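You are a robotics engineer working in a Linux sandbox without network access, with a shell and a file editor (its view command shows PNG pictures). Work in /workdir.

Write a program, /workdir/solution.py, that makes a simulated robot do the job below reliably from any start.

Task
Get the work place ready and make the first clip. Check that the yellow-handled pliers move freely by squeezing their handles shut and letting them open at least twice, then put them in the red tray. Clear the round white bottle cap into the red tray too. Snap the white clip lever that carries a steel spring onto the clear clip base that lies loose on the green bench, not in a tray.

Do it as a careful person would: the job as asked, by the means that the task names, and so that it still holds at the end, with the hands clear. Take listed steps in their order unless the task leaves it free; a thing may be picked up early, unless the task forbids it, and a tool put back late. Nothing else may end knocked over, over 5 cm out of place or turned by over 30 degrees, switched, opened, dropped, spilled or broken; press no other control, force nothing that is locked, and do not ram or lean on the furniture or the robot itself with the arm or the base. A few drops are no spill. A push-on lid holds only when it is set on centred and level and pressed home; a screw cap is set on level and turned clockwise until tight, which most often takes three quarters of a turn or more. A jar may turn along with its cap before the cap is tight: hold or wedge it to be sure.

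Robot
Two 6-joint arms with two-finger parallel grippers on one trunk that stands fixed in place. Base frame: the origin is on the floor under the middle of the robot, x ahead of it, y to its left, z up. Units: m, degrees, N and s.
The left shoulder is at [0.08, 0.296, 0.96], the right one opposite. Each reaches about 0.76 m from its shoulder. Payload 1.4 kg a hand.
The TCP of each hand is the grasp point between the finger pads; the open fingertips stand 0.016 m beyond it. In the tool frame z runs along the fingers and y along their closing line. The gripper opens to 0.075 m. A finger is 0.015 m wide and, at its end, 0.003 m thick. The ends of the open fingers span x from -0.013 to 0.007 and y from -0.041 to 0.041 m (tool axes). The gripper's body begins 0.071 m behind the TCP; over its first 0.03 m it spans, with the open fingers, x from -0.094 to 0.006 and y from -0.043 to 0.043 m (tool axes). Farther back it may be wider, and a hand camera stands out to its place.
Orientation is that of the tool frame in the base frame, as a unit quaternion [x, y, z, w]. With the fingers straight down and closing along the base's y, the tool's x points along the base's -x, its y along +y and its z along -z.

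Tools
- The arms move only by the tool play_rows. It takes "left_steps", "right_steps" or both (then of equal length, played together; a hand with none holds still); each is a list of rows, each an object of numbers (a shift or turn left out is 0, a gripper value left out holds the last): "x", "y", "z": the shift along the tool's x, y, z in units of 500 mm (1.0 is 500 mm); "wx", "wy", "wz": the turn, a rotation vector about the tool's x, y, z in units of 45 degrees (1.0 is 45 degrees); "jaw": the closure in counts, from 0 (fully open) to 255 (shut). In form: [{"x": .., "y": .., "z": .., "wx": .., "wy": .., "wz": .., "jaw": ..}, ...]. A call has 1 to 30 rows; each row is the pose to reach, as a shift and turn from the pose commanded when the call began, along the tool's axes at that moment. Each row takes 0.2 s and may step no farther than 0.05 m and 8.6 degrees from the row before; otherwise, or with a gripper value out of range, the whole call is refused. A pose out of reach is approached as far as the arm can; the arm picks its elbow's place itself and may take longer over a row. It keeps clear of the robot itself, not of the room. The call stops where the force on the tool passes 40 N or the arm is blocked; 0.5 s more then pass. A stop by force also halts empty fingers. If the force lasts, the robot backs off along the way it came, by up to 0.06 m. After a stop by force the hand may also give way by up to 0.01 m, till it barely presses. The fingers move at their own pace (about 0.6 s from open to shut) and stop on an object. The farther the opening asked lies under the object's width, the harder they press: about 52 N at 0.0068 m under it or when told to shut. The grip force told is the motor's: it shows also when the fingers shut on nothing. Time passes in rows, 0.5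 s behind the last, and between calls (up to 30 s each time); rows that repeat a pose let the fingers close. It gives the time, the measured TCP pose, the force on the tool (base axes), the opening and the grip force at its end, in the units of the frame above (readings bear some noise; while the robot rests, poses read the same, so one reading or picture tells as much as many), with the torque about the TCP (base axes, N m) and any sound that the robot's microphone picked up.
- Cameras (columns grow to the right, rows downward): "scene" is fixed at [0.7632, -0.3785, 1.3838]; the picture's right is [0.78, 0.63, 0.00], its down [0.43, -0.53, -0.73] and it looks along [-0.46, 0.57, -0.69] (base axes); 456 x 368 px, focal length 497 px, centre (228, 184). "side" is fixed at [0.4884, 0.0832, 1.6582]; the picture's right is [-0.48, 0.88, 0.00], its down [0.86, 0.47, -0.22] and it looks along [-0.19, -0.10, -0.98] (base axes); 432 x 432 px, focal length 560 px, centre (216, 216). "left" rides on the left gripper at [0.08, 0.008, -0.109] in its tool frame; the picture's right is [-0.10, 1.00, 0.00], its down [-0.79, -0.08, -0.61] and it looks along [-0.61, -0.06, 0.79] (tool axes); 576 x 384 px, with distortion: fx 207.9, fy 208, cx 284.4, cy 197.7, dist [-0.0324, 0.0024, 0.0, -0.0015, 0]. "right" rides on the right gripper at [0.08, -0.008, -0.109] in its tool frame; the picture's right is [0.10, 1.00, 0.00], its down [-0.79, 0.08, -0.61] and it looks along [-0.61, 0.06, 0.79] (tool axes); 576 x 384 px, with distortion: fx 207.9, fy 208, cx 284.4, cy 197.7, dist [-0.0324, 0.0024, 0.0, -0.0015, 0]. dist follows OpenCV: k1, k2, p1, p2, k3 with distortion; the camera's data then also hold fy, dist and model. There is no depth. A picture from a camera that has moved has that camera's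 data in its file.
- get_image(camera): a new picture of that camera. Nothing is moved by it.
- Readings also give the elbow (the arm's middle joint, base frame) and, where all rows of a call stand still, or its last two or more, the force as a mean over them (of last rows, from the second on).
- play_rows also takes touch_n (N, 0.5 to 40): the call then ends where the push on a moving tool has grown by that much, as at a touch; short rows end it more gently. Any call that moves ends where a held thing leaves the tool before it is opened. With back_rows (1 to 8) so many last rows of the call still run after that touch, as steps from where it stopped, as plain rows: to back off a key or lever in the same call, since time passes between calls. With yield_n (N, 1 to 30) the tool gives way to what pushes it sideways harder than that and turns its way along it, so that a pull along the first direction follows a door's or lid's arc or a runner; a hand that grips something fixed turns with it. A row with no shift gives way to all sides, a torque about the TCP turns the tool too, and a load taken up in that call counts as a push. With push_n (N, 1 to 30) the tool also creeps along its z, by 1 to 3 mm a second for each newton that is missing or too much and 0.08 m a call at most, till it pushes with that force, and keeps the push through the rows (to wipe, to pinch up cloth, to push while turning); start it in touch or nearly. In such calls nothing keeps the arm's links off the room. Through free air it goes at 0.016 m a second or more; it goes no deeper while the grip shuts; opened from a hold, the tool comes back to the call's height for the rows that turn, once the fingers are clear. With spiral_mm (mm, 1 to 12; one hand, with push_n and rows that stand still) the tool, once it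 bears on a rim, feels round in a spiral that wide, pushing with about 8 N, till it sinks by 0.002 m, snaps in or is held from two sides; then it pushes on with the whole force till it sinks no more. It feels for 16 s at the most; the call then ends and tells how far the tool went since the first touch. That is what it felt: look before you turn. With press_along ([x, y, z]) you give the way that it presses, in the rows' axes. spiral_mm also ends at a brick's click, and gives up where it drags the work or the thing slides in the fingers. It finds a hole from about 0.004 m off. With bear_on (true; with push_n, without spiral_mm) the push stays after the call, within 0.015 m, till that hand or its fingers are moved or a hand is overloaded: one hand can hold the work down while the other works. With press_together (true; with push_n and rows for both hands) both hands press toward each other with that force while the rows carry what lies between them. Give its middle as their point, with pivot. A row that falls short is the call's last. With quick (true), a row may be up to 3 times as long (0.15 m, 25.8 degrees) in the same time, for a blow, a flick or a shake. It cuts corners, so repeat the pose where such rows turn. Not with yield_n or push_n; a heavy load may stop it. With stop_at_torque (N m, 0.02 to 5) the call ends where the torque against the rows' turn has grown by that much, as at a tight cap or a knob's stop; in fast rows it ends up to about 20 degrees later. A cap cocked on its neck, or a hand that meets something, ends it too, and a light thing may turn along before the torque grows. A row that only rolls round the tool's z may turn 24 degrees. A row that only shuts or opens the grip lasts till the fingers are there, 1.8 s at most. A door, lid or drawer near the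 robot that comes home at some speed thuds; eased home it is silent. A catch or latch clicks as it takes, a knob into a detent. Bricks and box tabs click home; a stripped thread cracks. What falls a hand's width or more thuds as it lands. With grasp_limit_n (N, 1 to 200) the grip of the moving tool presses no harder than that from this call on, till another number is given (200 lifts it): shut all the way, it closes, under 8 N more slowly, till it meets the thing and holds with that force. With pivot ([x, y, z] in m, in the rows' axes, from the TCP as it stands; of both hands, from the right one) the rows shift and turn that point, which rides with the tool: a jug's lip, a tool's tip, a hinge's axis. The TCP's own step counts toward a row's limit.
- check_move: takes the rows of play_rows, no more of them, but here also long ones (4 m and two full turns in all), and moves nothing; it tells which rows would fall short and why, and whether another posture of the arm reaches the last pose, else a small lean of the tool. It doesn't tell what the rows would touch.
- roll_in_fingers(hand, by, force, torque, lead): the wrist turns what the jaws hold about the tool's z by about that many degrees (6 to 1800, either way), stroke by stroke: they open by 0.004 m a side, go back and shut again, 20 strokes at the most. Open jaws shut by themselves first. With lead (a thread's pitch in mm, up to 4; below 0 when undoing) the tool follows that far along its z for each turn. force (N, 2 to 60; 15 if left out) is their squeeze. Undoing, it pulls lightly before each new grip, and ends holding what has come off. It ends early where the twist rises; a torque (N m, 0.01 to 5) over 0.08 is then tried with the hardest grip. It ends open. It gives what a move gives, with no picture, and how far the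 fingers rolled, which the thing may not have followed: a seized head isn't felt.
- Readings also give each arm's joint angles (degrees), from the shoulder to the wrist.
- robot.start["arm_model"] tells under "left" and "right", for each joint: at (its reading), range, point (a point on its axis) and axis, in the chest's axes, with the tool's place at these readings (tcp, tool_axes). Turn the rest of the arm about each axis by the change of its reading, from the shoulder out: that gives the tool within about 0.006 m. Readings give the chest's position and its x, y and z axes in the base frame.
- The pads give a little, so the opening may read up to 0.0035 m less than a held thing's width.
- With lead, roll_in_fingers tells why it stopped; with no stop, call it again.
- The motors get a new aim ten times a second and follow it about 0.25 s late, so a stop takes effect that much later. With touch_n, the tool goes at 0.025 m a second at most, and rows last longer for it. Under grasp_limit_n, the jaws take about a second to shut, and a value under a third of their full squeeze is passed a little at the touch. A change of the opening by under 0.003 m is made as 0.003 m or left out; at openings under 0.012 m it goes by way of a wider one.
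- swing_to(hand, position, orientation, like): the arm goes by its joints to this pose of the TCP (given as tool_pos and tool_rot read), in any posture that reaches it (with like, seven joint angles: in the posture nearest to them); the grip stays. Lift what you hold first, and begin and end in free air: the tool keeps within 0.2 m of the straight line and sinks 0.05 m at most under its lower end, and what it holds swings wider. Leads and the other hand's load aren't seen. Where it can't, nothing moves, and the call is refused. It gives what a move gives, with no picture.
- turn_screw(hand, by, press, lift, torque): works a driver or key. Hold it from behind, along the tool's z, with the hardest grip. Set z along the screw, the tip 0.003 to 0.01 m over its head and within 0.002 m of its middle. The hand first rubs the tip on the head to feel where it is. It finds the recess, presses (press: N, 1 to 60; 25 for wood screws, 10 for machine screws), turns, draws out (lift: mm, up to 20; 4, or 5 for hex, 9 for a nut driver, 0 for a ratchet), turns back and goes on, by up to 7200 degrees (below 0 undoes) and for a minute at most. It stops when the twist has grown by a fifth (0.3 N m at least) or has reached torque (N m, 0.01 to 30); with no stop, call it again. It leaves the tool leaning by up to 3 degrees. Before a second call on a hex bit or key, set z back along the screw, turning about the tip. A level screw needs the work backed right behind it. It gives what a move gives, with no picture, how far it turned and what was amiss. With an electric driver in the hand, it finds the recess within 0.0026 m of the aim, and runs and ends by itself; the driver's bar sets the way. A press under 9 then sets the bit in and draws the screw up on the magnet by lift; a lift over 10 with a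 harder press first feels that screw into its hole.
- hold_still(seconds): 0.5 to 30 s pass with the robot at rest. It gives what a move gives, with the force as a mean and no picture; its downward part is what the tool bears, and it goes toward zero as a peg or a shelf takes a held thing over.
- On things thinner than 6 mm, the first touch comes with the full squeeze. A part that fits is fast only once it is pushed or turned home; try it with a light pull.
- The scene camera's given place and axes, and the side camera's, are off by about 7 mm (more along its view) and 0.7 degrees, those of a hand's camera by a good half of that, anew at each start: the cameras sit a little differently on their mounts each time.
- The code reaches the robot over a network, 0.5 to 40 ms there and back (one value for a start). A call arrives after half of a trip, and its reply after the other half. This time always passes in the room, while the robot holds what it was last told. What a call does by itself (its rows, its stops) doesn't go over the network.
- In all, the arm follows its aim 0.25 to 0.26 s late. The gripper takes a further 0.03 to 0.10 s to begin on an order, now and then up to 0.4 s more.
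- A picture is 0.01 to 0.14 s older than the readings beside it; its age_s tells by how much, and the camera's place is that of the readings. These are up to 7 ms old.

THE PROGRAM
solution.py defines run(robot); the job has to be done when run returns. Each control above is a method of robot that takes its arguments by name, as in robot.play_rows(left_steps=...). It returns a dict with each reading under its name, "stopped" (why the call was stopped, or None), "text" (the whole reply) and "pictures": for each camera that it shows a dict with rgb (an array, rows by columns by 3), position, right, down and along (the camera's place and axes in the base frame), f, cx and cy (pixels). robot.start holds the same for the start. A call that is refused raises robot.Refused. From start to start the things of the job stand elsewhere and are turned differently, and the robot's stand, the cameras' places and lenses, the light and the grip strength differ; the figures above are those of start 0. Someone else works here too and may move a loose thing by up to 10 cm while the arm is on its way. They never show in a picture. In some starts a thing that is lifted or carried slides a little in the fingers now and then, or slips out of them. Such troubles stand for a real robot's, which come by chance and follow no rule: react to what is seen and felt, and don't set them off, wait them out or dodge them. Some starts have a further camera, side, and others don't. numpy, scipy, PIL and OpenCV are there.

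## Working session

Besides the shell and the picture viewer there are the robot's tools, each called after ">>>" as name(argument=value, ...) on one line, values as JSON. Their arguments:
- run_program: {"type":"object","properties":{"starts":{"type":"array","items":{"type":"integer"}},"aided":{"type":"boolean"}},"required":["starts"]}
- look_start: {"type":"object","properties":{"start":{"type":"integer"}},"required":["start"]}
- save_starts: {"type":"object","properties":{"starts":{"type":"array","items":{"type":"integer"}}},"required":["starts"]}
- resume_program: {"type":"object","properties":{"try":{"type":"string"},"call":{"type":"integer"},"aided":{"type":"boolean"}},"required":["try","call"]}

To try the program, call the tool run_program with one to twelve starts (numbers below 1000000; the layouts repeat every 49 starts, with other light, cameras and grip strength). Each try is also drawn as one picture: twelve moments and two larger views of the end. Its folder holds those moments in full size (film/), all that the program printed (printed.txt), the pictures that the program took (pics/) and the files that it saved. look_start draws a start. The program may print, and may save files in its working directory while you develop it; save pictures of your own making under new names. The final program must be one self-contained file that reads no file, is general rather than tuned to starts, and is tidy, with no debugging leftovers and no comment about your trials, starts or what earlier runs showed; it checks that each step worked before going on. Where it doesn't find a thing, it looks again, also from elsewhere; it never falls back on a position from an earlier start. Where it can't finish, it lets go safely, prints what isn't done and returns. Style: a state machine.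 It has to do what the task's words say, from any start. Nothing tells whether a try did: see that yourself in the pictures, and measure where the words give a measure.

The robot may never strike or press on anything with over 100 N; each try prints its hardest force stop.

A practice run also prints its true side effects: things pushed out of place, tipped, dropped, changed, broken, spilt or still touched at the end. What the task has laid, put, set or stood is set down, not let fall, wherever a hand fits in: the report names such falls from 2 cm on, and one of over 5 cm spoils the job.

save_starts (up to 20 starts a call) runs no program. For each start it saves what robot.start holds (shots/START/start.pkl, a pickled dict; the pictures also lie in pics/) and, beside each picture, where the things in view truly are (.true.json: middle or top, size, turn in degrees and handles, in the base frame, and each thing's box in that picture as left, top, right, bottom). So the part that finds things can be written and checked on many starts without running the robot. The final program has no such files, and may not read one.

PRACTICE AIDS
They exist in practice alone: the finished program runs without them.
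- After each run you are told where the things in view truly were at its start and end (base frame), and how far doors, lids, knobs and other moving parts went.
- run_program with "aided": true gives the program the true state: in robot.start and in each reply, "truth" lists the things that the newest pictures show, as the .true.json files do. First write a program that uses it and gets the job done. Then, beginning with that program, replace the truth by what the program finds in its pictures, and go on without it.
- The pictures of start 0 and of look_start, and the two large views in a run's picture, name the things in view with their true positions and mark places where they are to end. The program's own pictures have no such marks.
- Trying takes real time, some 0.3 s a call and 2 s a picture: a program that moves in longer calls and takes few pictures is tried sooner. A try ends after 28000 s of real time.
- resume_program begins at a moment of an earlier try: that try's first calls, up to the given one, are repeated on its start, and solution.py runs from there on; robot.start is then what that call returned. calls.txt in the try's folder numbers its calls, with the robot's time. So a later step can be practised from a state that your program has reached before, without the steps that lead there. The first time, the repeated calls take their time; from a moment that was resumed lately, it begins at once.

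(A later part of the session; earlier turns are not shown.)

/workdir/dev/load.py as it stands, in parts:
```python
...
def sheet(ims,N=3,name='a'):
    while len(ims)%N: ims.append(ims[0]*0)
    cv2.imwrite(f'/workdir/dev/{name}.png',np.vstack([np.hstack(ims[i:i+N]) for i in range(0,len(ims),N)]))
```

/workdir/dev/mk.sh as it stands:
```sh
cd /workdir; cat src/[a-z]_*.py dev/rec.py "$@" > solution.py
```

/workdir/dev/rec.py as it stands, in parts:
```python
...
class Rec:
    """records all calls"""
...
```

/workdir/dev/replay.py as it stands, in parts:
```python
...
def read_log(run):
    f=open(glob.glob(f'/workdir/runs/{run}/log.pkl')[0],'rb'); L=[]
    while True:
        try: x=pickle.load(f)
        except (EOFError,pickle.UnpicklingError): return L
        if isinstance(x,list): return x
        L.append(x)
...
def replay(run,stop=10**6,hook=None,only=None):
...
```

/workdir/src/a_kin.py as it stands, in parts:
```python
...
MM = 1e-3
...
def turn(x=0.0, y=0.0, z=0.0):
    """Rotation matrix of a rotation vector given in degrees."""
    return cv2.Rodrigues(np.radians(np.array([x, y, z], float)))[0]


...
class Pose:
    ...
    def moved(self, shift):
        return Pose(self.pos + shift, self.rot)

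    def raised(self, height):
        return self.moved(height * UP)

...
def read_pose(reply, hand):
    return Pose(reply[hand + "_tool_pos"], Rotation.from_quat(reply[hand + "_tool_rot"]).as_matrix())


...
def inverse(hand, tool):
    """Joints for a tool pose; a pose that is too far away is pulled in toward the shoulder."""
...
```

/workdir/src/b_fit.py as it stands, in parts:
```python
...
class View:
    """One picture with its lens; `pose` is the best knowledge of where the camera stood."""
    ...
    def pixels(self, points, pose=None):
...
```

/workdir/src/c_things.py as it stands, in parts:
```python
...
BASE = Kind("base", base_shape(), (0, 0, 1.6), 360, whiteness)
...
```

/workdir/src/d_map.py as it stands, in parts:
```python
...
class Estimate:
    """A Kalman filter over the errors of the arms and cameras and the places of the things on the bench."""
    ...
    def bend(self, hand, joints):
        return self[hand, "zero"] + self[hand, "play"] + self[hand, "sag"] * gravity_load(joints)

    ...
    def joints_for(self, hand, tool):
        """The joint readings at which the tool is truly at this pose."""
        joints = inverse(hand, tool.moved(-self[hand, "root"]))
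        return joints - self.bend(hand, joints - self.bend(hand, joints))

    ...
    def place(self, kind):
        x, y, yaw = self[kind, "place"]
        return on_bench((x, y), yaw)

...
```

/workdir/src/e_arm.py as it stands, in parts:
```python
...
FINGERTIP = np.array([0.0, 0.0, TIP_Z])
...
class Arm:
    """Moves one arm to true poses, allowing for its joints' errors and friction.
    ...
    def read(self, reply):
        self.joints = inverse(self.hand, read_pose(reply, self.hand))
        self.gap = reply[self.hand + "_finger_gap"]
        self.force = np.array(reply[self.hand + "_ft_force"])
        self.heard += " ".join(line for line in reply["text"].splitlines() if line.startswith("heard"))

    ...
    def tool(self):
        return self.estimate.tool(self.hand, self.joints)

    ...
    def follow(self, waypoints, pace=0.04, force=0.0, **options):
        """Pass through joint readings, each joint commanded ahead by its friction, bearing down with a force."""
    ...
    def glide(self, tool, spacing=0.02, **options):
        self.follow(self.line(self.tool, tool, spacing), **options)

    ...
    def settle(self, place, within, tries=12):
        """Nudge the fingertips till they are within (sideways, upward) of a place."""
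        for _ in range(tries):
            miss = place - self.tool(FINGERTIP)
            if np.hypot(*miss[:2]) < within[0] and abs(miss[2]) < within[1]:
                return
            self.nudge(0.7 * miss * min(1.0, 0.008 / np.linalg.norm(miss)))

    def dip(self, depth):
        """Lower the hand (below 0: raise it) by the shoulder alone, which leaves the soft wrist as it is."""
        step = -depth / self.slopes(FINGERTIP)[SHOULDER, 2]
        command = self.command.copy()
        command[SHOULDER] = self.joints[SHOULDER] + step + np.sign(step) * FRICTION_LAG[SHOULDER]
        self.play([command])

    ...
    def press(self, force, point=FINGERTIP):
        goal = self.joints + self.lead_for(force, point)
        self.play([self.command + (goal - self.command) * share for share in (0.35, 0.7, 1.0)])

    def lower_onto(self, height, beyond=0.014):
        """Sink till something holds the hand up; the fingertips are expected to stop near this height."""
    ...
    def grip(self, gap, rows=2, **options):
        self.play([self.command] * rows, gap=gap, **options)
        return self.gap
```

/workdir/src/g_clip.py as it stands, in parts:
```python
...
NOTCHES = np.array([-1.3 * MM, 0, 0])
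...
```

```bash
cd /workdir && for d in runs/038_* runs/039_* runs/041_*; do awk -v d=$(basename $d) '/  IN/{s=$0; n=0} /press/{if(s!=""){n++; z=z" "$3":"$5}} /pull/{if(s!="")print d, s, z, $0; s="";z=""}' $d/dbg.txt | sed 's/base z.*//; s/pull \(True\|False\) \[[^]]*\]/\1/' | cut -c1-170; done
```

```text
038_start18 [254]   IN [0.59 2.23 1.23]  5:1.2 9:0.6 13:0.0 16:-1.1 1:0.2 [261] True T [-0. -1. -1.] 1 4|4 
038_start20 [327]   IN [-1.05  2.62  1.45]  5:1.3 9:0.5 13:-1.0 16:-2.3 1:0.3 [334] True T [0. 1. 0.] 2 4|4 
038_start30 [652]   IN [0.76 2.   1.72]  5:2.1 9:1.5 13:1.2 16:-0.6 19:-2.7 1:-0.8 [660] True T [ 1.  0. -1.] 1 5|5 
038_start31 [304]   IN [-0.36  1.31  0.93]  5:0.5 9:-0.6 13:-1.9 16:-3.6 1:0.2 [311] True T [-0.  0.  0.] 0 1|1 
038_start35 [281]   IN [2.13 1.58 1.3 ]  5:1.2 9:0.6 13:-0.6 16:-2.0 19:-3.9 1:-0.7 [289] True T [-0.  0. -1.] 1 6|6 
038_start45 [217]   IN [ 1.01 -0.79  1.93]  5:1.6 9:0.7 13:-0.6 16:-2.9 1:-0.3 [224] True T [-0.  0. -0.] 1 5|5 
039_start13 [518]   IN [-0.13 -2.7   0.8 ]  5:0.1 9:-1.2 13:-2.1 16:-3.0 19:-4.0 22:-5.2 26:-7.3 1:0.0 [528] False T [-15.   2.   9.] -9 21|164 
039_start16 [525]   IN [-0.08 -2.1   1.5 ]  5:0.6 9:-0.2 13:-1.1 16:-2.9 1:-0.1 [532] True T [ 1.  0. -0.] -1 3|3 
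039_start19 [244]   IN [-1.7   1.67  1.61]  5:1.0 9:0.1 13:-1.0 16:-2.6 19:-4.3 1:-1.3 [252] True T [0. 1. 0.] 0 6|5 
039_start20 [282]   IN [-0.27  0.39  1.41]  5:1.4 9:0.4 13:-0.7 16:-1.5 19:-2.9 1:-0.2 [290] True T [ 1. -0. -1.] 1 6|6 
039_start27 [335]   IN [-0.15  1.02  0.74]  5:0.4 9:-0.5 13:-1.2 16:-2.7 1:-0.3 [342] True T [ 1. -0.  0.] 0 3|3 
039_start28 [360]   IN [0.43 0.46 1.35]  5:1.1 9:0.8 13:0.2 16:-1.4 1:-0.4 [367] True T [-0.  1. -1.] 1 4|4 
039_start35 [215]   IN [0.5  0.57 0.71]  5:0.9 9:-0.0 13:-1.0 16:-2.2 19:-3.8 1:-0.6 [223] True T [ 1. -0. -0.] -2 5|5 
039_start38 [345]   IN [0.51 1.06 0.78]  5:0.8 9:-0.7 13:-1.6 16:-3.4 1:0.1 [352] True T [-0. -0.  0.] 0 2|2 
039_start44 [251]   IN [0.95 0.02 1.78]  5:1.4 9:0.9 13:-2.5 1:-1.4 [257] True T [-1. -0. -0.] 2 6|5 
039_start45 [467]   IN [0.19 6.07 1.24]  5:1.7 9:0.8 13:0.0 16:-1.2 19:-2.5 22:-3.5 1:2.5 [476] True T [0. 1. 0.] 3 5|5 
039_start8 [428]   IN [1.79 0.4  1.33]  5:0.8 9:0.3 13:-0.7 16:-2.1 1:0.3 [435] True T [ 0. -1.  0.] 0 2|2 
041_start50 [280]   IN [0.26 0.56 1.17]  5:0.8 9:-0.7 13:-1.6 16:-2.7 19:-3.8 1:-0.4 [288] True T [-1.  0. -0.] 0 5|5 
041_start51 [497]   IN [1.36 0.66 1.94]  5:1.3 9:0.5 13:-0.2 16:-1.3 1:0.4 [504] True T [-0. -0. -1.] -2 5|5 
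041_start53 [309]   IN [0.62 0.84 1.19]  5:0.5 9:-0.2 13:-1.3 16:-2.8 1:-0.2 [316] True T [ 1.  0. -1.] 1 5|5 
041_start54 [241]   IN [1.89 1.08 1.71]  5:1.6 9:0.6 13:-1.0 1:0.5 [247] True T [1. 0. 0.] 0 4|4 
041_start56 [193]   IN [-1.59 -1.58  1.31]  5:0.8 9:-0.2 13:-1.1 16:-2.0 19:-2.8 22:-3.9 26:-4.9 1:0.8 [203] False T [ 1. -1. 11.] -1 8|0 
041_start57 [293]   IN [1.19 0.9  1.28]  5:0.9 9:-0.0 13:-1.3 16:-2.5 1:0.1 [300] True T [-0.  0. -1.] -1 4|3 
041_start61 [265]   IN [0.71 2.27 1.54]  5:1.1 9:-0.0 13:-1.3 1:0.1 [271] True T [-0. -1.  0.] 0 4|4 
041_start62 [330]   IN [0.02 0.67 1.47]  5:1.3 9:-0.6 13:-1.7 16:-3.4 1:0.4 [337] True T [-0. -0.  0.] 0 4|4 
041_start65 [271]   IN [1.24 1.71 1.57]  5:1.0 9:0.1 13:-0.9 16:-2.2 1:0.1 [278] True T [ 0. -0. -0.] 0 4|4 
041_start76 [450]   IN [1.55 1.16 0.84]  5:1.3 9:0.3 13:-1.1 1:0.9 [456] True T [-0.  0. -0.] -1 4|4 
041_start94 [253]   IN [ 0.73 -1.44  1.69]  5:1.1 9:-0.1 13:-1.4 16:-2.9 1:0.1 [260] True T [1. 0. 0.] -3 4|4 
```

```bash
cd /workdir && for d in runs/039_* runs/041_*; do echo -n "$(basename $d): "; grep "missed at" $d/dbg.txt | sed 's/.*\] z //; s/T \[[^]]* \([-0-9]*\)\.\].* \([0-9]*\)|.*/\1 \2/' | awk '$3<8{printf "%s/%s ", $1,$2}' | cut -c1-150; echo; done | grep -v "^$"; cat > dev/l6.py <<'E'
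exec(open('/workdir/dev/replay.py').read())
def show(run,a,b):
    L=read_log(run); print(run); cmd=None
    for i in range(a,min(b,len(L))):
        if L[i][0]!='play_rows': continue
        r=L[i][2]; q=inverse('left',read_pose(r,'left')); row=L[i][1]['left_steps'][-1]
        print(i,'q',q.round(2),'z %.1f'%(r['left_tool_pos'][2]*1000),'F',r['left_ft_force'],'T',r['left_torque'],'row',np.array([row[k]*500 for k in 'xyz']).round(1))
show('041_start56',165,195)
E
python3 dev/l6.py | cut -c1-200
```

```text
039_start13: 3.5/4 4.6/3 5.1/4 5.3/4 
039_start16: 4.0/4 3.8/4 4.1/4 5.8/5 2.8/3 3.5/4 4.0/4 3.8/4 4.2/4 3.0/4 4.4/4 4.7/5 3.8/5 3.1/4 
039_start19: 
039_start20: 3.9/4 4.0/4 3.5/4 4.0/4 4.0/4 4.1/3 
039_start27: 4.4/3 3.5/4 3.8/4 4.9/5 2.8/4 4.8/4 
039_start28: 
039_start35: 
039_start38: 3.1/4 3.8/4 4.0/3 4.9/5 2.9/4 4.7/3 
039_start4: 3.6/4 3.9/4 4.0/3 4.9/5 2.7/4 3.9/4 3.6/4 4.0/4 3.7/4 3.5/4 3.7/4 4.1/3 3.4/4 3.7/4 3.7/4 3.8/3 3.7/4 3.7/4 4.1/3 3.7/4 3.8/4 3.6/4 3.8/4 4.2/3 5.4/5 
039_start44: 
039_start45: 3.6/5 3.7/4 3.9/5 2.7/3 
039_start8: 4.6/4 3.2/4 4.0/4 3.9/4 4.4/4 3.9/3 4.1/4 4.1/3 3.9/4 
041_start50: 3.9/3 3.4/4 4.0/4 
041_start51: 4.3/3 4.1/4 3.9/3 3.5/3 3.6/3 3.7/3 4.2/3 4.6/4 3.8/4 3.5/3 4.8/5 3.8/4 3.1/3 4.1/4 3.1/4 3.1/4 
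041_start53: 3.9/3 4.1/3 4.3/4 
041_start54: 4.0/4 
041_start56: 
041_start57: 3.6/3 4.0/3 4.0/5 3.4/3 4.2/3 
041_start59: 4.1/3 4.0/3 3.9/3 3.7/3 4.1/3 3.8/4 4.1/3 3.7/3 
041_start61: 4.0/4 4.2/4 4.1/4 
041_start62: 4.0/3 3.8/4 3.7/4 3.5/3 3.7/4 3.8/4 
041_start65: 3.6/4 3.5/3 
041_start76: 4.4/4 3.7/4 3.8/4 3.3/4 3.8/4 3.7/4 3.1/4 3.8/4 3.9/4 
041_start94: 
041_start56
165 q [-25.58  50.91  76.56  45.74   7.18  64.93] z 780.4 F [3.0, -0.4, -1.2] T [-0.07, 0.06, -0.05] row [ 20.2  -5.8 -12.7]
167 q [-25.69  50.71  76.78  44.85   8.27  65.11] z 780.9 F [4.6, -2.5, -2.2] T [-0.04, 0.09, 0.01] row [-4.2 -3.4  0.5]
169 q [-25.66  50.74  76.73  44.54   8.43  65.15] z 780.9 F [0.1, -0.3, -2.0] T [-0.04, 0.08, 0.0] row [-1.9 -1.3  0.3]
171 q [-25.75  50.75  76.72  44.3    8.85  65.23] z 780.8 F [0.5, -0.2, -1.1] T [0.01, 0.05, -0.03] row [-0.9 -0.5  0.2]
173 q [-25.73  50.81  76.79  43.51   8.69  65.06] z 780.3 F [1.2, -0.2, 2.1] T [0.05, 0.07, 0.01] row [ 5.2  6.3 12.9]
174 q [-25.78  50.88  76.63  43.69   8.77  65.11] z 780.4 F [0.1, 0.7, 1.8] T [-0.05, 0.06, -0.05] row [0.2 0.2 0.4]
175 q [-25.84  50.44  77.23  43.29   8.7   65.16] z 781.4 F [3.3, -0.6, -2.3] T [-0.04, 0.0, -0.03] row [ -6.   -7.  -15.7]
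176 q [-25.86  50.38  76.82  44.09   8.71  65.2 ] z 783.4 F [4.6, -2.4, -3.2] T [-0.02, -0.02, -0.05] row [-0.9 -1.1 -2.3]
178 q [-25.88  50.37  77.05  44.36   8.21  65.25] z 782.5 F [3.7, -0.2, 0.0] T [0.06, -0.01, -0.04] row [8.3 6.2 8.4]
180 q [-25.87  50.44  76.99  44.51   7.55  65.15] z 782.4 F [-3.0, 2.2, 0.2] T [-0.05, -0.03, -0.05] row [1.8 0.7 0.4]
182 q [-25.85  50.48  76.89  45.06   7.55  65.17] z 782.4 F [-3.0, 1.1, -0.1] T [-0.03, -0.04, -0.01] row [-0.3  1.5  0.7]
184 q [-25.96  50.52  76.64  44.55   7.82  65.36] z 783.2 F [6.2, -2.6, 0.4] T [-0.03, 0.09, -0.02] row [-0.7 -1.3  0.9]
186 q [-25.97  50.52  76.73  44.95   7.8   65.26] z 782.7 F [4.1, -2.5, 0.3] T [-0.05, 0.06, -0.05] row [0.4 2.4 1.1]
188 q [-25.93  50.61  76.62  45.05   7.88  65.22] z 782.4 F [-0.3, 1.0, 1.5] T [0.0, 0.03, -0.01] row [0.1 0.7 0.9]
190 q [-26.01  50.92  76.5   45.46   7.97  65.54] z 780.4 F [2.9, -1.2, 0.4] T [-0.08, 0.07, 0.0] row [0.3 0.7 0.7]
192 q [-25.95  51.28  76.52  45.32   8.05  65.5 ] z 777.5 F [-3.2, 1.9, 1.8] T [-0.01, 0.05, -0.03] row [1.6 2.  4.4]
193 q [-25.81  51.29  76.58  45.24   8.04  65.51] z 777.2 F [-6.4, 3.4, 2.9] T [0.0, -0.07, 0.06] row [1.  1.2 2.6]
194 q [-25.82  51.22  76.84  44.88   8.05  65.5 ] z 776.7 F [0.2, -0.4, 5.5] T [0.09, 0.05, 0.0] row [2.4 6.6 6. ]
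```

```bash
cd /workdir && sed -n '270,280p' runs/041_start61/calls.txt | cut -c1-150; cat > dev/e7.py <<'E'
def run(robot):
    rb=Rec(robot); E=Estimate(); arm=Arm('left',rb,E)
    def show(t):
        T=rb.truth; f=lambda n:(n[:6],round(T[n]['centre'][2]*1000-750),(np.array(T[n]['foot_top_z'])*1000-750).round(),T[n]['tilt']) if n in T else ''
        print(t,'z %.1f'%((arm.tool(FINGERTIP)[2]-z0)*1000),'Fz',arm.force[2],f('steel clip spring'),f('sprung white clip lever'),f('clear clip base'),arm.heard)
    t0=arm.tool; z0=t0(FINGERTIP)[2]
    arm.glide(t0.raised(0.018),spacing=0.005); arm.grip(0,rows=4,grasp_limit_n=30); show('up')
    arm.settle(t0.raised(0.014)(FINGERTIP),(0.0007,0.002)); show('over')
    arm.lower_onto(z0+0.007,beyond=0.008); show('down')
    for f in (5,9,13,16,19,22,26):
        arm.press(f); show('press %d'%f)
        if 'snap' in arm.heard: break
    arm.glide(arm.tool.raised(0.03),spacing=0.005); rb.get_image(camera='left'); show('end')
E
sh dev/mk.sh dev/e7.py
```

```text
270 343.5 s play_rows
271 343.6 s get_image
272 345.2 s play_rows
273 346.2 s play_rows
274 347.1 s play_rows
275 347.9 s play_rows
276 349.2 s play_rows
277 351.0 s play_rows
278 352.6 s play_rows
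279 356.3 s play_rows
```

>>> resume_program(try="041_start61", call=276, aided=true)

```text
start 61: the program ran to its end; ended at 374 s after 24 calls; force stops 0; side effects: none; picture: runs/042_start61/film.png
truly, at the start (base frame, m): pliers handle middle [0.393, 0.017, 0.755], turned to -0.0 degrees (shut 0.0, open 18.0); long-nose pliers middle [0.375, -0.001, 0.755], turned -31.0 degrees; reject tray top [0.51, -0.087, 0.754], turned -106.0 degrees; white bottle cap middle [0.559, -0.177, 0.755], turned 159.0 degrees; clear clip base middle [0.444, 0.022, 0.753], turned 159.0 degrees; sprung white clip lever middle [0.416, 0.09, 0.754], turned -135.0 degrees; red reject tray middle [0.51, -0.087, 0.764], turned -106.0 degrees; press lever middle [0.277, 0.461, 0.911], turned to -0.0 degrees (shut 0.0, open 42.0); small blue basket middle [0.548, 0.301, 0.801], turned 151.0 degrees; clip thumb lever middle [0.601, 0.003, 0.758], turned to -0.0 degrees (shut 0.0, open 8.0); finished spring clip middle [0.599, 0.001, 0.757], turned -159.0 degrees
truly, at the end (base frame, m): pliers handle middle [0.495, -0.064, 0.773], turned to -0.0 degrees (shut 0.0, open 18.0); long-nose pliers middle [0.513, -0.082, 0.77], turned 59.0 degrees; reject tray top [0.51, -0.087, 0.754], turned -106.0 degrees; white bottle cap middle [0.52, -0.116, 0.759], turned 158.0 degrees; clear clip base middle [0.394, 0.031, 0.753], turned 62.0 degrees; steel clip spring middle [0.39, 0.024, 0.755], turned 64.0 degrees; sprung white clip lever middle [0.393, 0.029, 0.754], turned 63.0 degrees; red reject tray middle [0.51, -0.087, 0.764], turned -106.0 degrees; finished spring clip middle [0.599, 0.001, 0.757], turned -159.0 degrees; clip thumb lever middle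 [0.601, 0.003, 0.758], turned to -0.0 degrees (shut 0.0, open 8.0); clip thumb lever middle [0.638, 0.036, 0.758], turned to -0.0 degrees (shut 0.0, open 8.0); clip thumb lever middle [0.635, -0.031, 0.758], turned to -0.0 degrees (shut 0.0, open 8.0); finished spring clip middle [0.634, -0.034, 0.757], turned -127.0 degrees; yellow parts tray middle [0.653, -0.012, 0.759], turned 135.0 degrees; clip thumb lever middle [0.67, 0.004, 0.758], turned to -0.0 degrees (shut 0.0, open 8.0); clip thumb lever middle [0.666, -0.062, 0.758], turned to -0.0 degrees (shut 0.0, open 8.0)
truly, parts that move: pliers handle turns from 0 (shut) to 18 (open) degrees: -0 at the start, -0 to 18.5 on the way, -0 at the end; press lever turns from 0 (shut) to 42 (open) degrees: -0 at the start, -0 to -0 on the way, -0 at the end; clip thumb lever turns from 0 (shut) to 8 (open) degrees: -0 at the start, -0 to -0 on the way, -0 at the end; clip thumb lever turns from 0 (shut) to 8 (open) degrees: -0 at the start, -0 to -0 on the way, -0 at the end; clip thumb lever turns from 0 (shut) to 8 (open) degrees: -0 at the start, -0 to -0 on the way, -0 at the end; clip thumb lever turns from 0 (shut) to 8 (open) degrees: -0 at the start, -0 to -0 on the way, -0 at the end; clip thumb lever turns from 0 (shut) to 8 (open) degrees: -0 at the start, -0 to -0 on the way, -0 at the end; clip thumb lever turns from 0 (shut) to 8 (open) degrees: -0 at the start, -0 to -0 on the way, -0 at the end
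up z 18.7 Fz -2.1  ('sprung', 4, array([3., 6.]), 0) ('clear ', 3, array([0., 7.]), 0) 
over z 14.3 Fz 0.9  ('sprung', 4, array([3., 6.]), 0) ('clear ', 3, array([0., 7.]), 0) 
down z 3.9 Fz 4.3  ('sprung', 4, array([3., 5.]), 0) ('clear ', 3, array([0., 7.]), 0) 
press 5 z 3.4 Fz 5.9  ('sprung', 4, array([3., 5.]), 1) ('clear ', 3, array([0., 7.]), 0) 
press 9 z 2.8 Fz 9.4  ('sprung', 4, array([3., 5.]), 1) ('clear ', 3, array([0., 7.]), 0) 
press 13 z 2.2 Fz 13.8  ('sprung', 4, array([3., 5.]), 1) ('clear ', 3, array([0., 7.]), 0) 
press 16 z 1.8 Fz 16.1  ('sprung', 4, array([3., 5.]), 2) ('clear ', 3, array([0., 7.]), 0) 
press 19 z 1.1 Fz 18.2  ('sprung', 4, array([3., 6.]), 2) ('clear ', 3, array([0., 7.]), 0) 
press 22 z 0.8 Fz 21.6  ('sprung', 4, array([3., 6.]), 2) ('clear ', 3, array([0., 7.]), 0) 
press 26 z -0.4 Fz 25.9  ('sprung', 4, array([3., 6.]), 2) ('clear ', 3, array([0., 7.]), 0) 
end z 27.3 Fz -2.2 ('steel ', 5, array([1., 8.]), 0) ('sprung', 4, array([3., 6.]), 0) ('clear ', 3, array([0., 7.]), 0)
```

```bash
cd /workdir && ls runs/042_start61 runs/042_start61/film runs/042_start61/pics | head -40; cat > dev/l7.py <<'E'
exec(open('/workdir/dev/replay.py').read())
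ims=[]
def crop(run,i,name='sprung white clip lever'):
    L=read_log(run); r=L[i][2]; cam=L[i][1]['camera']; v=View(cam,r['pictures'][cam])
    t=[t for t in r['truth'] if t['name']==name]
    b=None
    uv=v.pixels(np.array(t[0]['centre'])).round().astype(int)
    c=v.rgb[max(uv[1]-45,0):uv[1]+45,max(uv[0]-60,0):uv[0]+60,::-1]
    return cv2.resize(np.uint8(np.clip(c*1.3,0,255)),(720,540),interpolation=cv2.INTER_CUBIC)
ims=[crop('042_start61',24),crop('041_start56',236)] if read_log('041_start56')[236][0]=='get_image' else [crop('042_start61',24),crop('041_start56',231)]
sheet(ims,2)
E
python3 dev/l7.py
```

```text
runs/042_start61:
calls.txt
film
film.png
log.pkl
pics
printed.txt
solution.py

runs/042_start61/film:
00_0s.png
01_19s.png
02_43s.png
03_59s.png
04_81s.png
05_99s.png
06_124s.png
07_177s.png
08_220s.png
09_261s.png
10_323s.png
11_374s.png

runs/042_start61/pics:
338_left.json
338_left.png
```

View /workdir/dev/a.png

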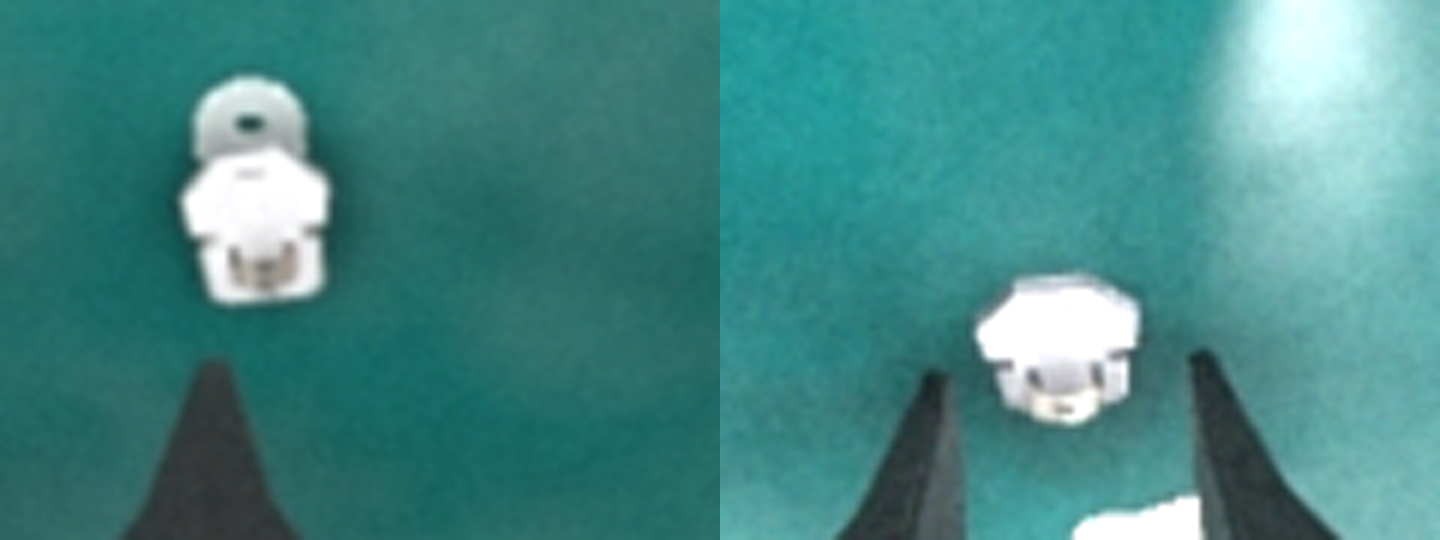

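```bash
cd /workdir && cat > dev/e7.py <<'E'
def run(robot):
    rb=Rec(robot); E=Estimate(); arm=Arm('left',rb,E)
    def show(t):
        T=rb.truth; f=lambda n:(n[:6],round(T[n]['centre'][2]*1000-750),(np.array(T[n]['foot_top_z'])*1000-750).round(),T[n]['tilt']) if n in T else ''
        print(t,((arm.tool(FINGERTIP)-t0(FINGERTIP))@turn(z=t0.yaw+180)*1000).round(1),'Fz',arm.force[2],f('steel clip spring'),f('sprung white clip lever'),arm.heard)
    t0=arm.tool; z0=t0(FINGERTIP)[2]; print(t0.yaw)
    arm.glide(t0.raised(0.018),spacing=0.005); arm.grip(0,rows=4,grasp_limit_n=30); show('up')
    for dx,dy in ((0,0),(0,2.5),(0,-2.5),(2.5,0),(-2.5,0),(2.5,2.5),(2.5,-2.5),(-2.5,2.5),(-2.5,-2.5)):
        aim=t0.raised(0.010)(FINGERTIP)+turn(z=t0.yaw+180)@[dx*MM,dy*MM,0]
        arm.settle(aim,(0.0006,0.001)); show('over'); rb.get_image(camera='left')
        for _ in range(3): arm.dip(0.005)
        show('  down')
        if arm.tool(FINGERTIP)[2]-z0>0.006:
            for f in (5,9,13,16,19,22,26):
                arm.press(f); show('  press %d'%f)
                if 'snap' in arm.heard or arm.tool(FINGERTIP)[2]-z0<0.001: break
            if 'snap' in arm.heard: break
        arm.glide(arm.tool.raised(0.009),spacing=0.005)
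    arm.glide(arm.tool.raised(0.03),spacing=0.005); rb.get_image(camera='left'); show('end')
E
sh dev/mk.sh dev/e7.py
```

```text
(no output)
```

>>> resume_program(try="041_start61", call=276, aided=true)

```text
start 61: the program ran to its end; ended at 429 s after 108 calls; force stops 0; side effects: none; picture: runs/043_start61/film.png
truly, at the start (base frame, m): pliers handle middle [0.393, 0.017, 0.755], turned to -0.0 degrees (shut 0.0, open 18.0); long-nose pliers middle [0.375, -0.001, 0.755], turned -31.0 degrees; reject tray top [0.51, -0.087, 0.754], turned -106.0 degrees; white bottle cap middle [0.559, -0.177, 0.755], turned 159.0 degrees; clear clip base middle [0.444, 0.022, 0.753], turned 159.0 degrees; sprung white clip lever middle [0.416, 0.09, 0.754], turned -135.0 degrees; red reject tray middle [0.51, -0.087, 0.764], turned -106.0 degrees; press lever middle [0.277, 0.461, 0.911], turned to -0.0 degrees (shut 0.0, open 42.0); small blue basket middle [0.548, 0.301, 0.801], turned 151.0 degrees; clip thumb lever middle [0.601, 0.003, 0.758], turned to -0.0 degrees (shut 0.0, open 8.0); finished spring clip middle [0.599, 0.001, 0.757], turned -159.0 degrees
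truly, at the end (base frame, m): pliers handle middle [0.495, -0.064, 0.773], turned to -0.0 degrees (shut 0.0, open 18.0); long-nose pliers middle [0.513, -0.082, 0.77], turned 59.0 degrees; reject tray top [0.51, -0.087, 0.754], turned -106.0 degrees; white bottle cap middle [0.52, -0.116, 0.759], turned 158.0 degrees; clear clip base middle [0.393, 0.032, 0.753], turned 61.0 degrees; steel clip spring middle [0.389, 0.025, 0.755], turned 63.0 degrees; sprung white clip lever middle [0.392, 0.03, 0.754], turned 62.0 degrees; red reject tray middle [0.51, -0.087, 0.764], turned -106.0 degrees; finished spring clip middle [0.599, 0.001, 0.757], turned -159.0 degrees; clip thumb lever middle [0.601, 0.003, 0.758], turned to -0.0 degrees (shut 0.0, open 8.0); clip thumb lever middle [0.638, 0.036, 0.758], turned to -0.0 degrees (shut 0.0, open 8.0); clip thumb lever middle [0.635, -0.031, 0.758], turned to -0.0 degrees (shut 0.0, open 8.0); finished spring clip middle [0.634, -0.034, 0.757], turned -127.0 degrees; yellow parts tray middle [0.653, -0.012, 0.759], turned 135.0 degrees; clip thumb lever middle [0.67, 0.004, 0.758], turned to -0.0 degrees (shut 0.0, open 8.0); clip thumb lever middle [0.666, -0.062, 0.758], turned to -0.0 degrees (shut 0.0, open 8.0)
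truly, parts that move: pliers handle turns from 0 (shut) to 18 (open) degrees: -0 at the start, -0 to -0 on the way, -0 at the end; press lever turns from 0 (shut) to 42 (open) degrees: -0 at the start, -0 to -0 on the way, -0 at the end; clip thumb lever turns from 0 (shut) to 8 (open) degrees: -0 at the start, -0 to -0 on the way, -0 at the end; clip thumb lever turns from 0 (shut) to 8 (open) degrees: -0 at the start, -0 to -0 on the way, -0 at the end; clip thumb lever turns from 0 (shut) to 8 (open) degrees: -0 at the start, -0 to -0 on the way, -0 at the end; clip thumb lever turns from 0 (shut) to 8 (open) degrees: -0 at the start, -0 to -0 on the way, -0 at the end; clip thumb lever turns from 0 (shut) to 8 (open) degrees: -0 at the start, -0 to -0 on the way, -0 at the end; clip thumb lever turns from 0 (shut) to 8 (open) degrees: -0 at the start, -0 to -0 on the way, -0 at the end
64.70581778212592
up [ 0.3 -0.4 18.7] Fz -2.1 ('steel ', 5, array([1., 8.]), 0) ('sprung', 4, array([3., 6.]), 0) 
over [-0.2  0.5 10.5] Fz 1.3 ('steel ', 5, array([1., 8.]), 0) ('sprung', 4, array([3., 6.]), 0) 
  down [-0.9 -1.7  4.2] Fz 3.6 ('steel ', 5, array([1., 8.]), 6) ('sprung', 4, array([3., 5.]), 0) 
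over [ 0.2  2.8 10.8] Fz 0.6 ('steel ', 5, array([1., 8.]), 0) ('sprung', 4, array([3., 6.]), 0) 
  down [-1.5  0.   4.3] Fz 3.6 ('steel ', 5, array([1., 8.]), 4) ('sprung', 4, array([3., 6.]), 0) 
over [ 0.1 -2.6  9.7] Fz 1.1 ('steel ', 5, array([1., 8.]), 3) ('sprung', 4, array([3., 6.]), 0) 
  down [-1.6 -5.7  4.4] Fz 2.5 ('steel ', 5, array([1., 8.]), 3) ('sprung', 4, array([3., 6.]), 0) 
over [2.4 0.5 9.9] Fz 0.8 ('steel ', 5, array([1., 8.]), 3) ('sprung', 4, array([3., 6.]), 0) 
  down [ 1.1 -1.8  5. ] Fz 2.5 ('steel ', 5, array([1., 8.]), 7) ('sprung', 4, array([3., 6.]), 0) 
over [-2.2  1.3  9.9] Fz -1.9 ('steel ', 5, array([1., 8.]), 3) ('sprung', 4, array([3., 6.]), 0) 
  down [-4.3 -2.   4.2] Fz 4.0 ('steel ', 5, array([1., 8.]), 7) ('sprung', 4, array([3., 5.]), 0) 
over [2.4 2.9 9. ] Fz -1.6 ('steel ', 5, array([1., 8.]), 3) ('sprung', 4, array([3., 6.]), 0) 
  down [1.7 0.7 5. ] Fz 2.5 ('steel ', 5, array([1., 8.]), 3) ('sprung', 4, array([3., 6.]), 0) 
over [ 3.  -1.6  9.8] Fz -1.5 ('steel ', 5, array([1., 8.]), 3) ('sprung', 4, array([3., 6.]), 0) 
  down [ 1.9 -2.7  5.4] Fz 3.3 ('steel ', 5, array([1., 8.]), 6) ('sprung', 4, array([3., 6.]), 0) 
over [-2.   2.8  9.5] Fz -0.6 ('steel ', 5, array([1., 8.]), 3) ('sprung', 4, array([3., 6.]), 0) 
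  down [-2.6  1.9  4.2] Fz 1.6 ('steel ', 5, array([1., 9.]), 7) ('sprung', 4, array([3., 6.]), 0) 
over [-2.4 -1.9 10.4] Fz -0.5 ('steel ', 5, array([1., 8.]), 3) ('sprung', 4, array([3., 6.]), 0) 
  down [-3.5 -5.8  4.3] Fz 3.6 ('steel ', 5, array([1., 9.]), 3) ('sprung', 5, array([3., 6.]), 0) 
end [-3.8 -5.9 39.1] Fz -1.8 ('steel ', 5, array([1., 8.]), 0) ('sprung', 4, array([3., 6.]), 0)
```

```bash
cd /workdir && sed -i 's/for dx,dy in .*/for dx,dy in ((4.5,1.5),(6,1.5),(7.5,1.5)):/; s/-z0>0.006:/-z0>0.0056:/' dev/e7.py && sh dev/mk.sh dev/e7.py
```

```text
(no output)
```

>>> resume_program(try="041_start61", call=276, aided=true)

```text
start 61: the program ran to its end; ended at 376 s after 34 calls; force stops 0; side effects: none; picture: runs/044_start61/film.png
truly, at the start (base frame, m): pliers handle middle [0.393, 0.017, 0.755], turned to -0.0 degrees (shut 0.0, open 18.0); long-nose pliers middle [0.375, -0.001, 0.755], turned -31.0 degrees; reject tray top [0.51, -0.087, 0.754], turned -106.0 degrees; white bottle cap middle [0.559, -0.177, 0.755], turned 159.0 degrees; clear clip base middle [0.444, 0.022, 0.753], turned 159.0 degrees; sprung white clip lever middle [0.416, 0.09, 0.754], turned -135.0 degrees; red reject tray middle [0.51, -0.087, 0.764], turned -106.0 degrees; press lever middle [0.277, 0.461, 0.911], turned to -0.0 degrees (shut 0.0, open 42.0); small blue basket middle [0.548, 0.301, 0.801], turned 151.0 degrees; clip thumb lever middle [0.601, 0.003, 0.758], turned to -0.0 degrees (shut 0.0, open 8.0); finished spring clip middle [0.599, 0.001, 0.757], turned -159.0 degrees
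truly, at the end (base frame, m): pliers handle middle [0.495, -0.064, 0.773], turned to -0.0 degrees (shut 0.0, open 18.0); long-nose pliers middle [0.513, -0.082, 0.77], turned 59.0 degrees; reject tray top [0.51, -0.087, 0.754], turned -106.0 degrees; white bottle cap middle [0.52, -0.116, 0.759], turned 158.0 degrees; clear clip base middle [0.393, 0.033, 0.753], turned 60.0 degrees; steel clip spring middle [0.389, 0.026, 0.755], turned 58.0 degrees; sprung white clip lever middle [0.392, 0.031, 0.754], turned 61.0 degrees; red reject tray middle [0.51, -0.087, 0.764], turned -106.0 degrees; finished spring clip middle [0.599, 0.001, 0.757], turned -159.0 degrees; clip thumb lever middle [0.601, 0.003, 0.758], turned to -0.0 degrees (shut 0.0, open 8.0); clip thumb lever middle [0.638, 0.036, 0.758], turned to -0.0 degrees (shut 0.0, open 8.0); clip thumb lever middle [0.635, -0.031, 0.758], turned to -0.0 degrees (shut 0.0, open 8.0); finished spring clip middle [0.634, -0.034, 0.757], turned -127.0 degrees; yellow parts tray middle [0.653, -0.012, 0.759], turned 135.0 degrees; clip thumb lever middle [0.67, 0.004, 0.758], turned to -0.0 degrees (shut 0.0, open 8.0); clip thumb lever middle [0.666, -0.062, 0.758], turned to -0.0 degrees (shut 0.0, open 8.0)
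truly, parts that move: pliers handle turns from 0 (shut) to 18 (open) degrees: -0 at the start, -0 to -0 on the way, -0 at the end; press lever turns from 0 (shut) to 42 (open) degrees: -0 at the start, -0 to -0 on the way, -0 at the end; clip thumb lever turns from 0 (shut) to 8 (open) degrees: -0 at the start, -0 to -0 on the way, -0 at the end; clip thumb lever turns from 0 (shut) to 8 (open) degrees: -0 at the start, -0 to -0 on the way, -0 at the end; clip thumb lever turns from 0 (shut) to 8 (open) degrees: -0 at the start, -0 to -0 on the way, -0 at the end; clip thumb lever turns from 0 (shut) to 8 (open) degrees: -0 at the start, -0 to -0 on the way, -0 at the end; clip thumb lever turns from 0 (shut) to 8 (open) degrees: -0 at the start, -0 to -0 on the way, -0 at the end; clip thumb lever turns from 0 (shut) to 8 (open) degrees: -0 at the start, -0 to -0 on the way, -0 at the end
64.70581778212592
up [ 0.3 -0.4 18.7] Fz -2.1 ('steel ', 5, array([1., 8.]), 0) ('sprung', 4, array([3., 6.]), 0) 
over [ 4.5  1.8 10.3] Fz -0.1 ('steel ', 5, array([1., 8.]), 0) ('sprung', 4, array([3., 6.]), 0) 
  down [ 4.8 -0.4  4.9] Fz 3.0 ('steel ', 5, array([1., 8.]), 3) ('sprung', 4, array([3., 6.]), 1) 
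over [ 6.5  1.2 10.7] Fz 0.6 ('steel ', 5, array([1., 8.]), 0) ('sprung', 4, array([3., 6.]), 0) 
  down [ 6.  -0.1  5. ] Fz 3.9 ('steel ', 5, array([1., 8.]), 6) ('sprung', 4, array([3., 6.]), 1) 
over [ 7.   1.2 10. ] Fz 1.2 ('steel ', 5, array([1., 8.]), 0) ('sprung', 4, array([3., 6.]), 0) 
  down [ 6.5 -1.2  2.7] Fz 3.0 ('steel ', 5, array([1., 8.]), 2) ('sprung', 4, array([3., 6.]), 2) 
end [ 5.9 -4.5 36.5] Fz -2.6 ('steel ', 5, array([1., 8.]), 0) ('sprung', 4, array([3., 6.]), 0)
```

```bash
cd /workdir && cat > dev/p5.py <<'E'
exec(open('/workdir/dev/replay.py').read())
import io,contextlib
run,call=sys.argv[1],int(sys.argv[2])
with contextlib.redirect_stdout(io.StringIO()): job=replay(run,stop=call)
a=job.arms['left']; E=job.estimate
print('STATE=',dict(command=a.command.round(4).tolist(),notches=a.held(NOTCHES).round(5).tolist(),bend=E.bend('left',a.joints).round(3).tolist(),yaw=round(E.place(BASE).yaw,1)))
E
(SRC=old/src7 python3 dev/p5.py 041_start61 265 > /tmp/a.txt 2>&1 &
SRC=old/src6 python3 dev/p5.py 039_start44 251 > /tmp/b.txt 2>&1; wait); sleep 20; cat /tmp/a.txt /tmp/b.txt
```

```text
STATE= {'command': [-40.3714, 50.0482, 82.0963, 49.9159, -9.8291, -75.5566], 'notches': [0.00651, 0.00015, 0.01449], 'bend': [-0.557, -0.136, -0.068, -2.852, 0.122, -2.372], 'yaw': np.float64(61.0)}
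STATE= {'command': [-23.2967, 51.63, 80.5418, 49.6042, 5.9579, 74.2012], 'notches': [0.00642, -0.00058, 0.01419], 'bend': [0.688, 0.125, -0.176, -1.304, -1.453, 1.524], 'yaw': np.float64(-126.9)}
```

```bash
cd /workdir && cat > dev/e8.py <<'E'
S={61:{'command': [-40.3714, 50.0482, 82.0963, 49.9159, -9.8291, -75.5566], 'notches': [0.00651, 0.00015, 0.01449], 'bend': [-0.557, -0.136, -0.068, -2.852, 0.122, -2.372], 'yaw': 61.0},
44:{'command': [-23.2967, 51.63, 80.5418, 49.6042, 5.9579, 74.2012], 'notches': [0.00642, -0.00058, 0.01419], 'bend': [0.688, 0.125, -0.176, -1.304, -1.453, 1.524], 'yaw': -126.9}}
def run(robot):
    rb=Rec(robot); E=Estimate(); arm=Arm('left',rb,E)
    s=min(S.values(),key=lambda s:np.abs(arm.joints-s['command']).max()); arm.command=np.array(s['command']); E.x[E.slots['left','zero']]=s['bend']; N=np.array(s['notches']); R=turn(z=s['yaw'])
    def show(t):
        T=rb.truth; f=lambda n:'%s %d %s t%d'%(n[:6],round(T[n]['centre'][2]*1000-750),(np.array(T[n]['foot_top_z'])*1000-750).round(),T[n]['tilt']) if n in T else ''
        print(t,((arm.tool(N)-t0(N))@R*1000).round(1),'Fz',arm.force[2],f('steel clip spring'),f('sprung white clip lever'),f('clear clip base'),arm.heard)
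    t0=arm.tool; show('start')
    WIG(arm,t0,R,N,show)
    for f in (5,9,13,16,19,22,26):
        arm.press(f,N); show('press %d'%f)
        if 'snap' in arm.heard: break
def WIG(arm,t0,R,N,show):
    for d in ((1.2,0),(-1.2,0),(0,1.2),(0,-1.2),(0,0)):
        arm.follow([arm.estimate.joints_for('left',t0.moved(R@np.r_[d,0]*MM))],force=1.5); show('wiggle %s'%(d,))
E
sh dev/mk.sh dev/e8.py
```

```text
(no output)
```

>>> resume_program(try="041_start61", call=265, aided=true)

```text
start 61: the program ran to its end; ended at 345 s after 8 calls; force stops 0; side effects: lever is still touched; picture: runs/045_start61/film.png
truly, at the start (base frame, m): pliers handle middle [0.393, 0.017, 0.755], turned to -0.0 degrees (shut 0.0, open 18.0); long-nose pliers middle [0.375, -0.001, 0.755], turned -31.0 degrees; reject tray top [0.51, -0.087, 0.754], turned -106.0 degrees; white bottle cap middle [0.559, -0.177, 0.755], turned 159.0 degrees; clear clip base middle [0.444, 0.022, 0.753], turned 159.0 degrees; sprung white clip lever middle [0.416, 0.09, 0.754], turned -135.0 degrees; red reject tray middle [0.51, -0.087, 0.764], turned -106.0 degrees; press lever middle [0.277, 0.461, 0.911], turned to -0.0 degrees (shut 0.0, open 42.0); small blue basket middle [0.548, 0.301, 0.801], turned 151.0 degrees; clip thumb lever middle [0.601, 0.003, 0.758], turned to -0.0 degrees (shut 0.0, open 8.0); finished spring clip middle [0.599, 0.001, 0.757], turned -159.0 degrees
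truly, at the end (base frame, m): pliers handle middle [0.495, -0.064, 0.773], turned to -0.0 degrees (shut 0.0, open 18.0); long-nose pliers middle [0.513, -0.082, 0.77], turned 59.0 degrees; reject tray top [0.51, -0.087, 0.754], turned -106.0 degrees; white bottle cap middle [0.52, -0.116, 0.759], turned 158.0 degrees; clear clip base middle [0.395, 0.03, 0.753], turned 61.0 degrees; sprung white clip lever middle [0.394, 0.028, 0.754], turned 61.0 degrees; red reject tray middle [0.51, -0.087, 0.764], turned -106.0 degrees; finished spring clip middle [0.599, 0.001, 0.757], turned -159.0 degrees; clip thumb lever middle [0.601, 0.003, 0.758], turned to -0.0 degrees (shut 0.0, open 8.0); clip thumb lever middle [0.638, 0.036, 0.758], turned to -0.0 degrees (shut 0.0, open 8.0); finished spring clip middle [0.634, -0.034, 0.757], turned -127.0 degrees; clip thumb lever middle [0.635, -0.031, 0.758], turned to -0.0 degrees (shut 0.0, open 8.0); yellow parts tray middle [0.653, -0.012, 0.759], turned 135.0 degrees; clip thumb lever middle [0.67, 0.004, 0.758], turned to -0.0 degrees (shut 0.0, open 8.0); clip thumb lever middle [0.666, -0.062, 0.758], turned to -0.0 degrees (shut 0.0, open 8.0); clip thumb lever middle [0.7, -0.025, 0.758], turned to -0.0 degrees (shut 0.0, open 8.0)
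truly, parts that move: pliers handle turns from 0 (shut) to 18 (open) degrees: -0 at the start, -0 to 18.5 on the way, -0 at the end; press lever turns from 0 (shut) to 42 (open) degrees: -0 at the start, -0 to -0 on the way, -0 at the end; clip thumb lever turns from 0 (shut) to 8 (open) degrees: -0 at the start, -0 to -0 on the way, -0 at the end; clip thumb lever turns from 0 (shut) to 8 (open) degrees: -0 at the start, -0 to -0 on the way, -0 at the end; clip thumb lever turns from 0 (shut) to 8 (open) degrees: -0 at the start, -0 to -0 on the way, -0 at the end; clip thumb lever turns from 0 (shut) to 8 (open) degrees: -0 at the start, -0 to -0 on the way, -0 at the end; clip thumb lever turns from 0 (shut) to 8 (open) degrees: -0 at the start, -0 to -0 on the way, -0 at the end; clip thumb lever turns from 0 (shut) to 8 (open) degrees: -0 at the start, -0 to -0 on the way, -0 at the end
start [0. 0. 0.] Fz 3.1  sprung 6 [4. 8.] t4 clear  4 [0. 7.] t0 
wiggle (1.2, 0) [ 0.1 -0.2  0.2] Fz 0.8  sprung 6 [4. 8.] t4 clear  4 [0. 7.] t0 
wiggle (-1.2, 0) [-2.1  0.3  0.2] Fz 4.3  sprung 6 [4. 8.] t4 clear  4 [0. 7.] t0 
wiggle (0, 1.2) [-0.2 -0.4  0.4] Fz 1.2  sprung 6 [4. 8.] t5 clear  4 [0. 7.] t1 
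wiggle (0, -1.2) [-0.1 -0.1 -0.3] Fz 3.5  sprung 6 [4. 8.] t4 clear  4 [0. 7.] t2 
wiggle (0, 0) [-0.6 -0.1  0.2] Fz 1.0  sprung 6 [4. 8.] t4 clear  4 [0. 7.] t2 
press 5 [-0.4  0.9 -0.4] Fz 5.7  sprung 6 [4. 8.] t4 clear  4 [0. 7.] t2 
press 9 [-0.7  1.1 -1.8] Fz 9.1  sprung 5 [3. 7.] t4 clear  3 [-1.  7.] t1 
press 13 [-1.8  1.9 -2.9] Fz 12.5  sprung 4 [2. 6.] t5 clear  3 [-1.  7.] t1 heard: snap
```

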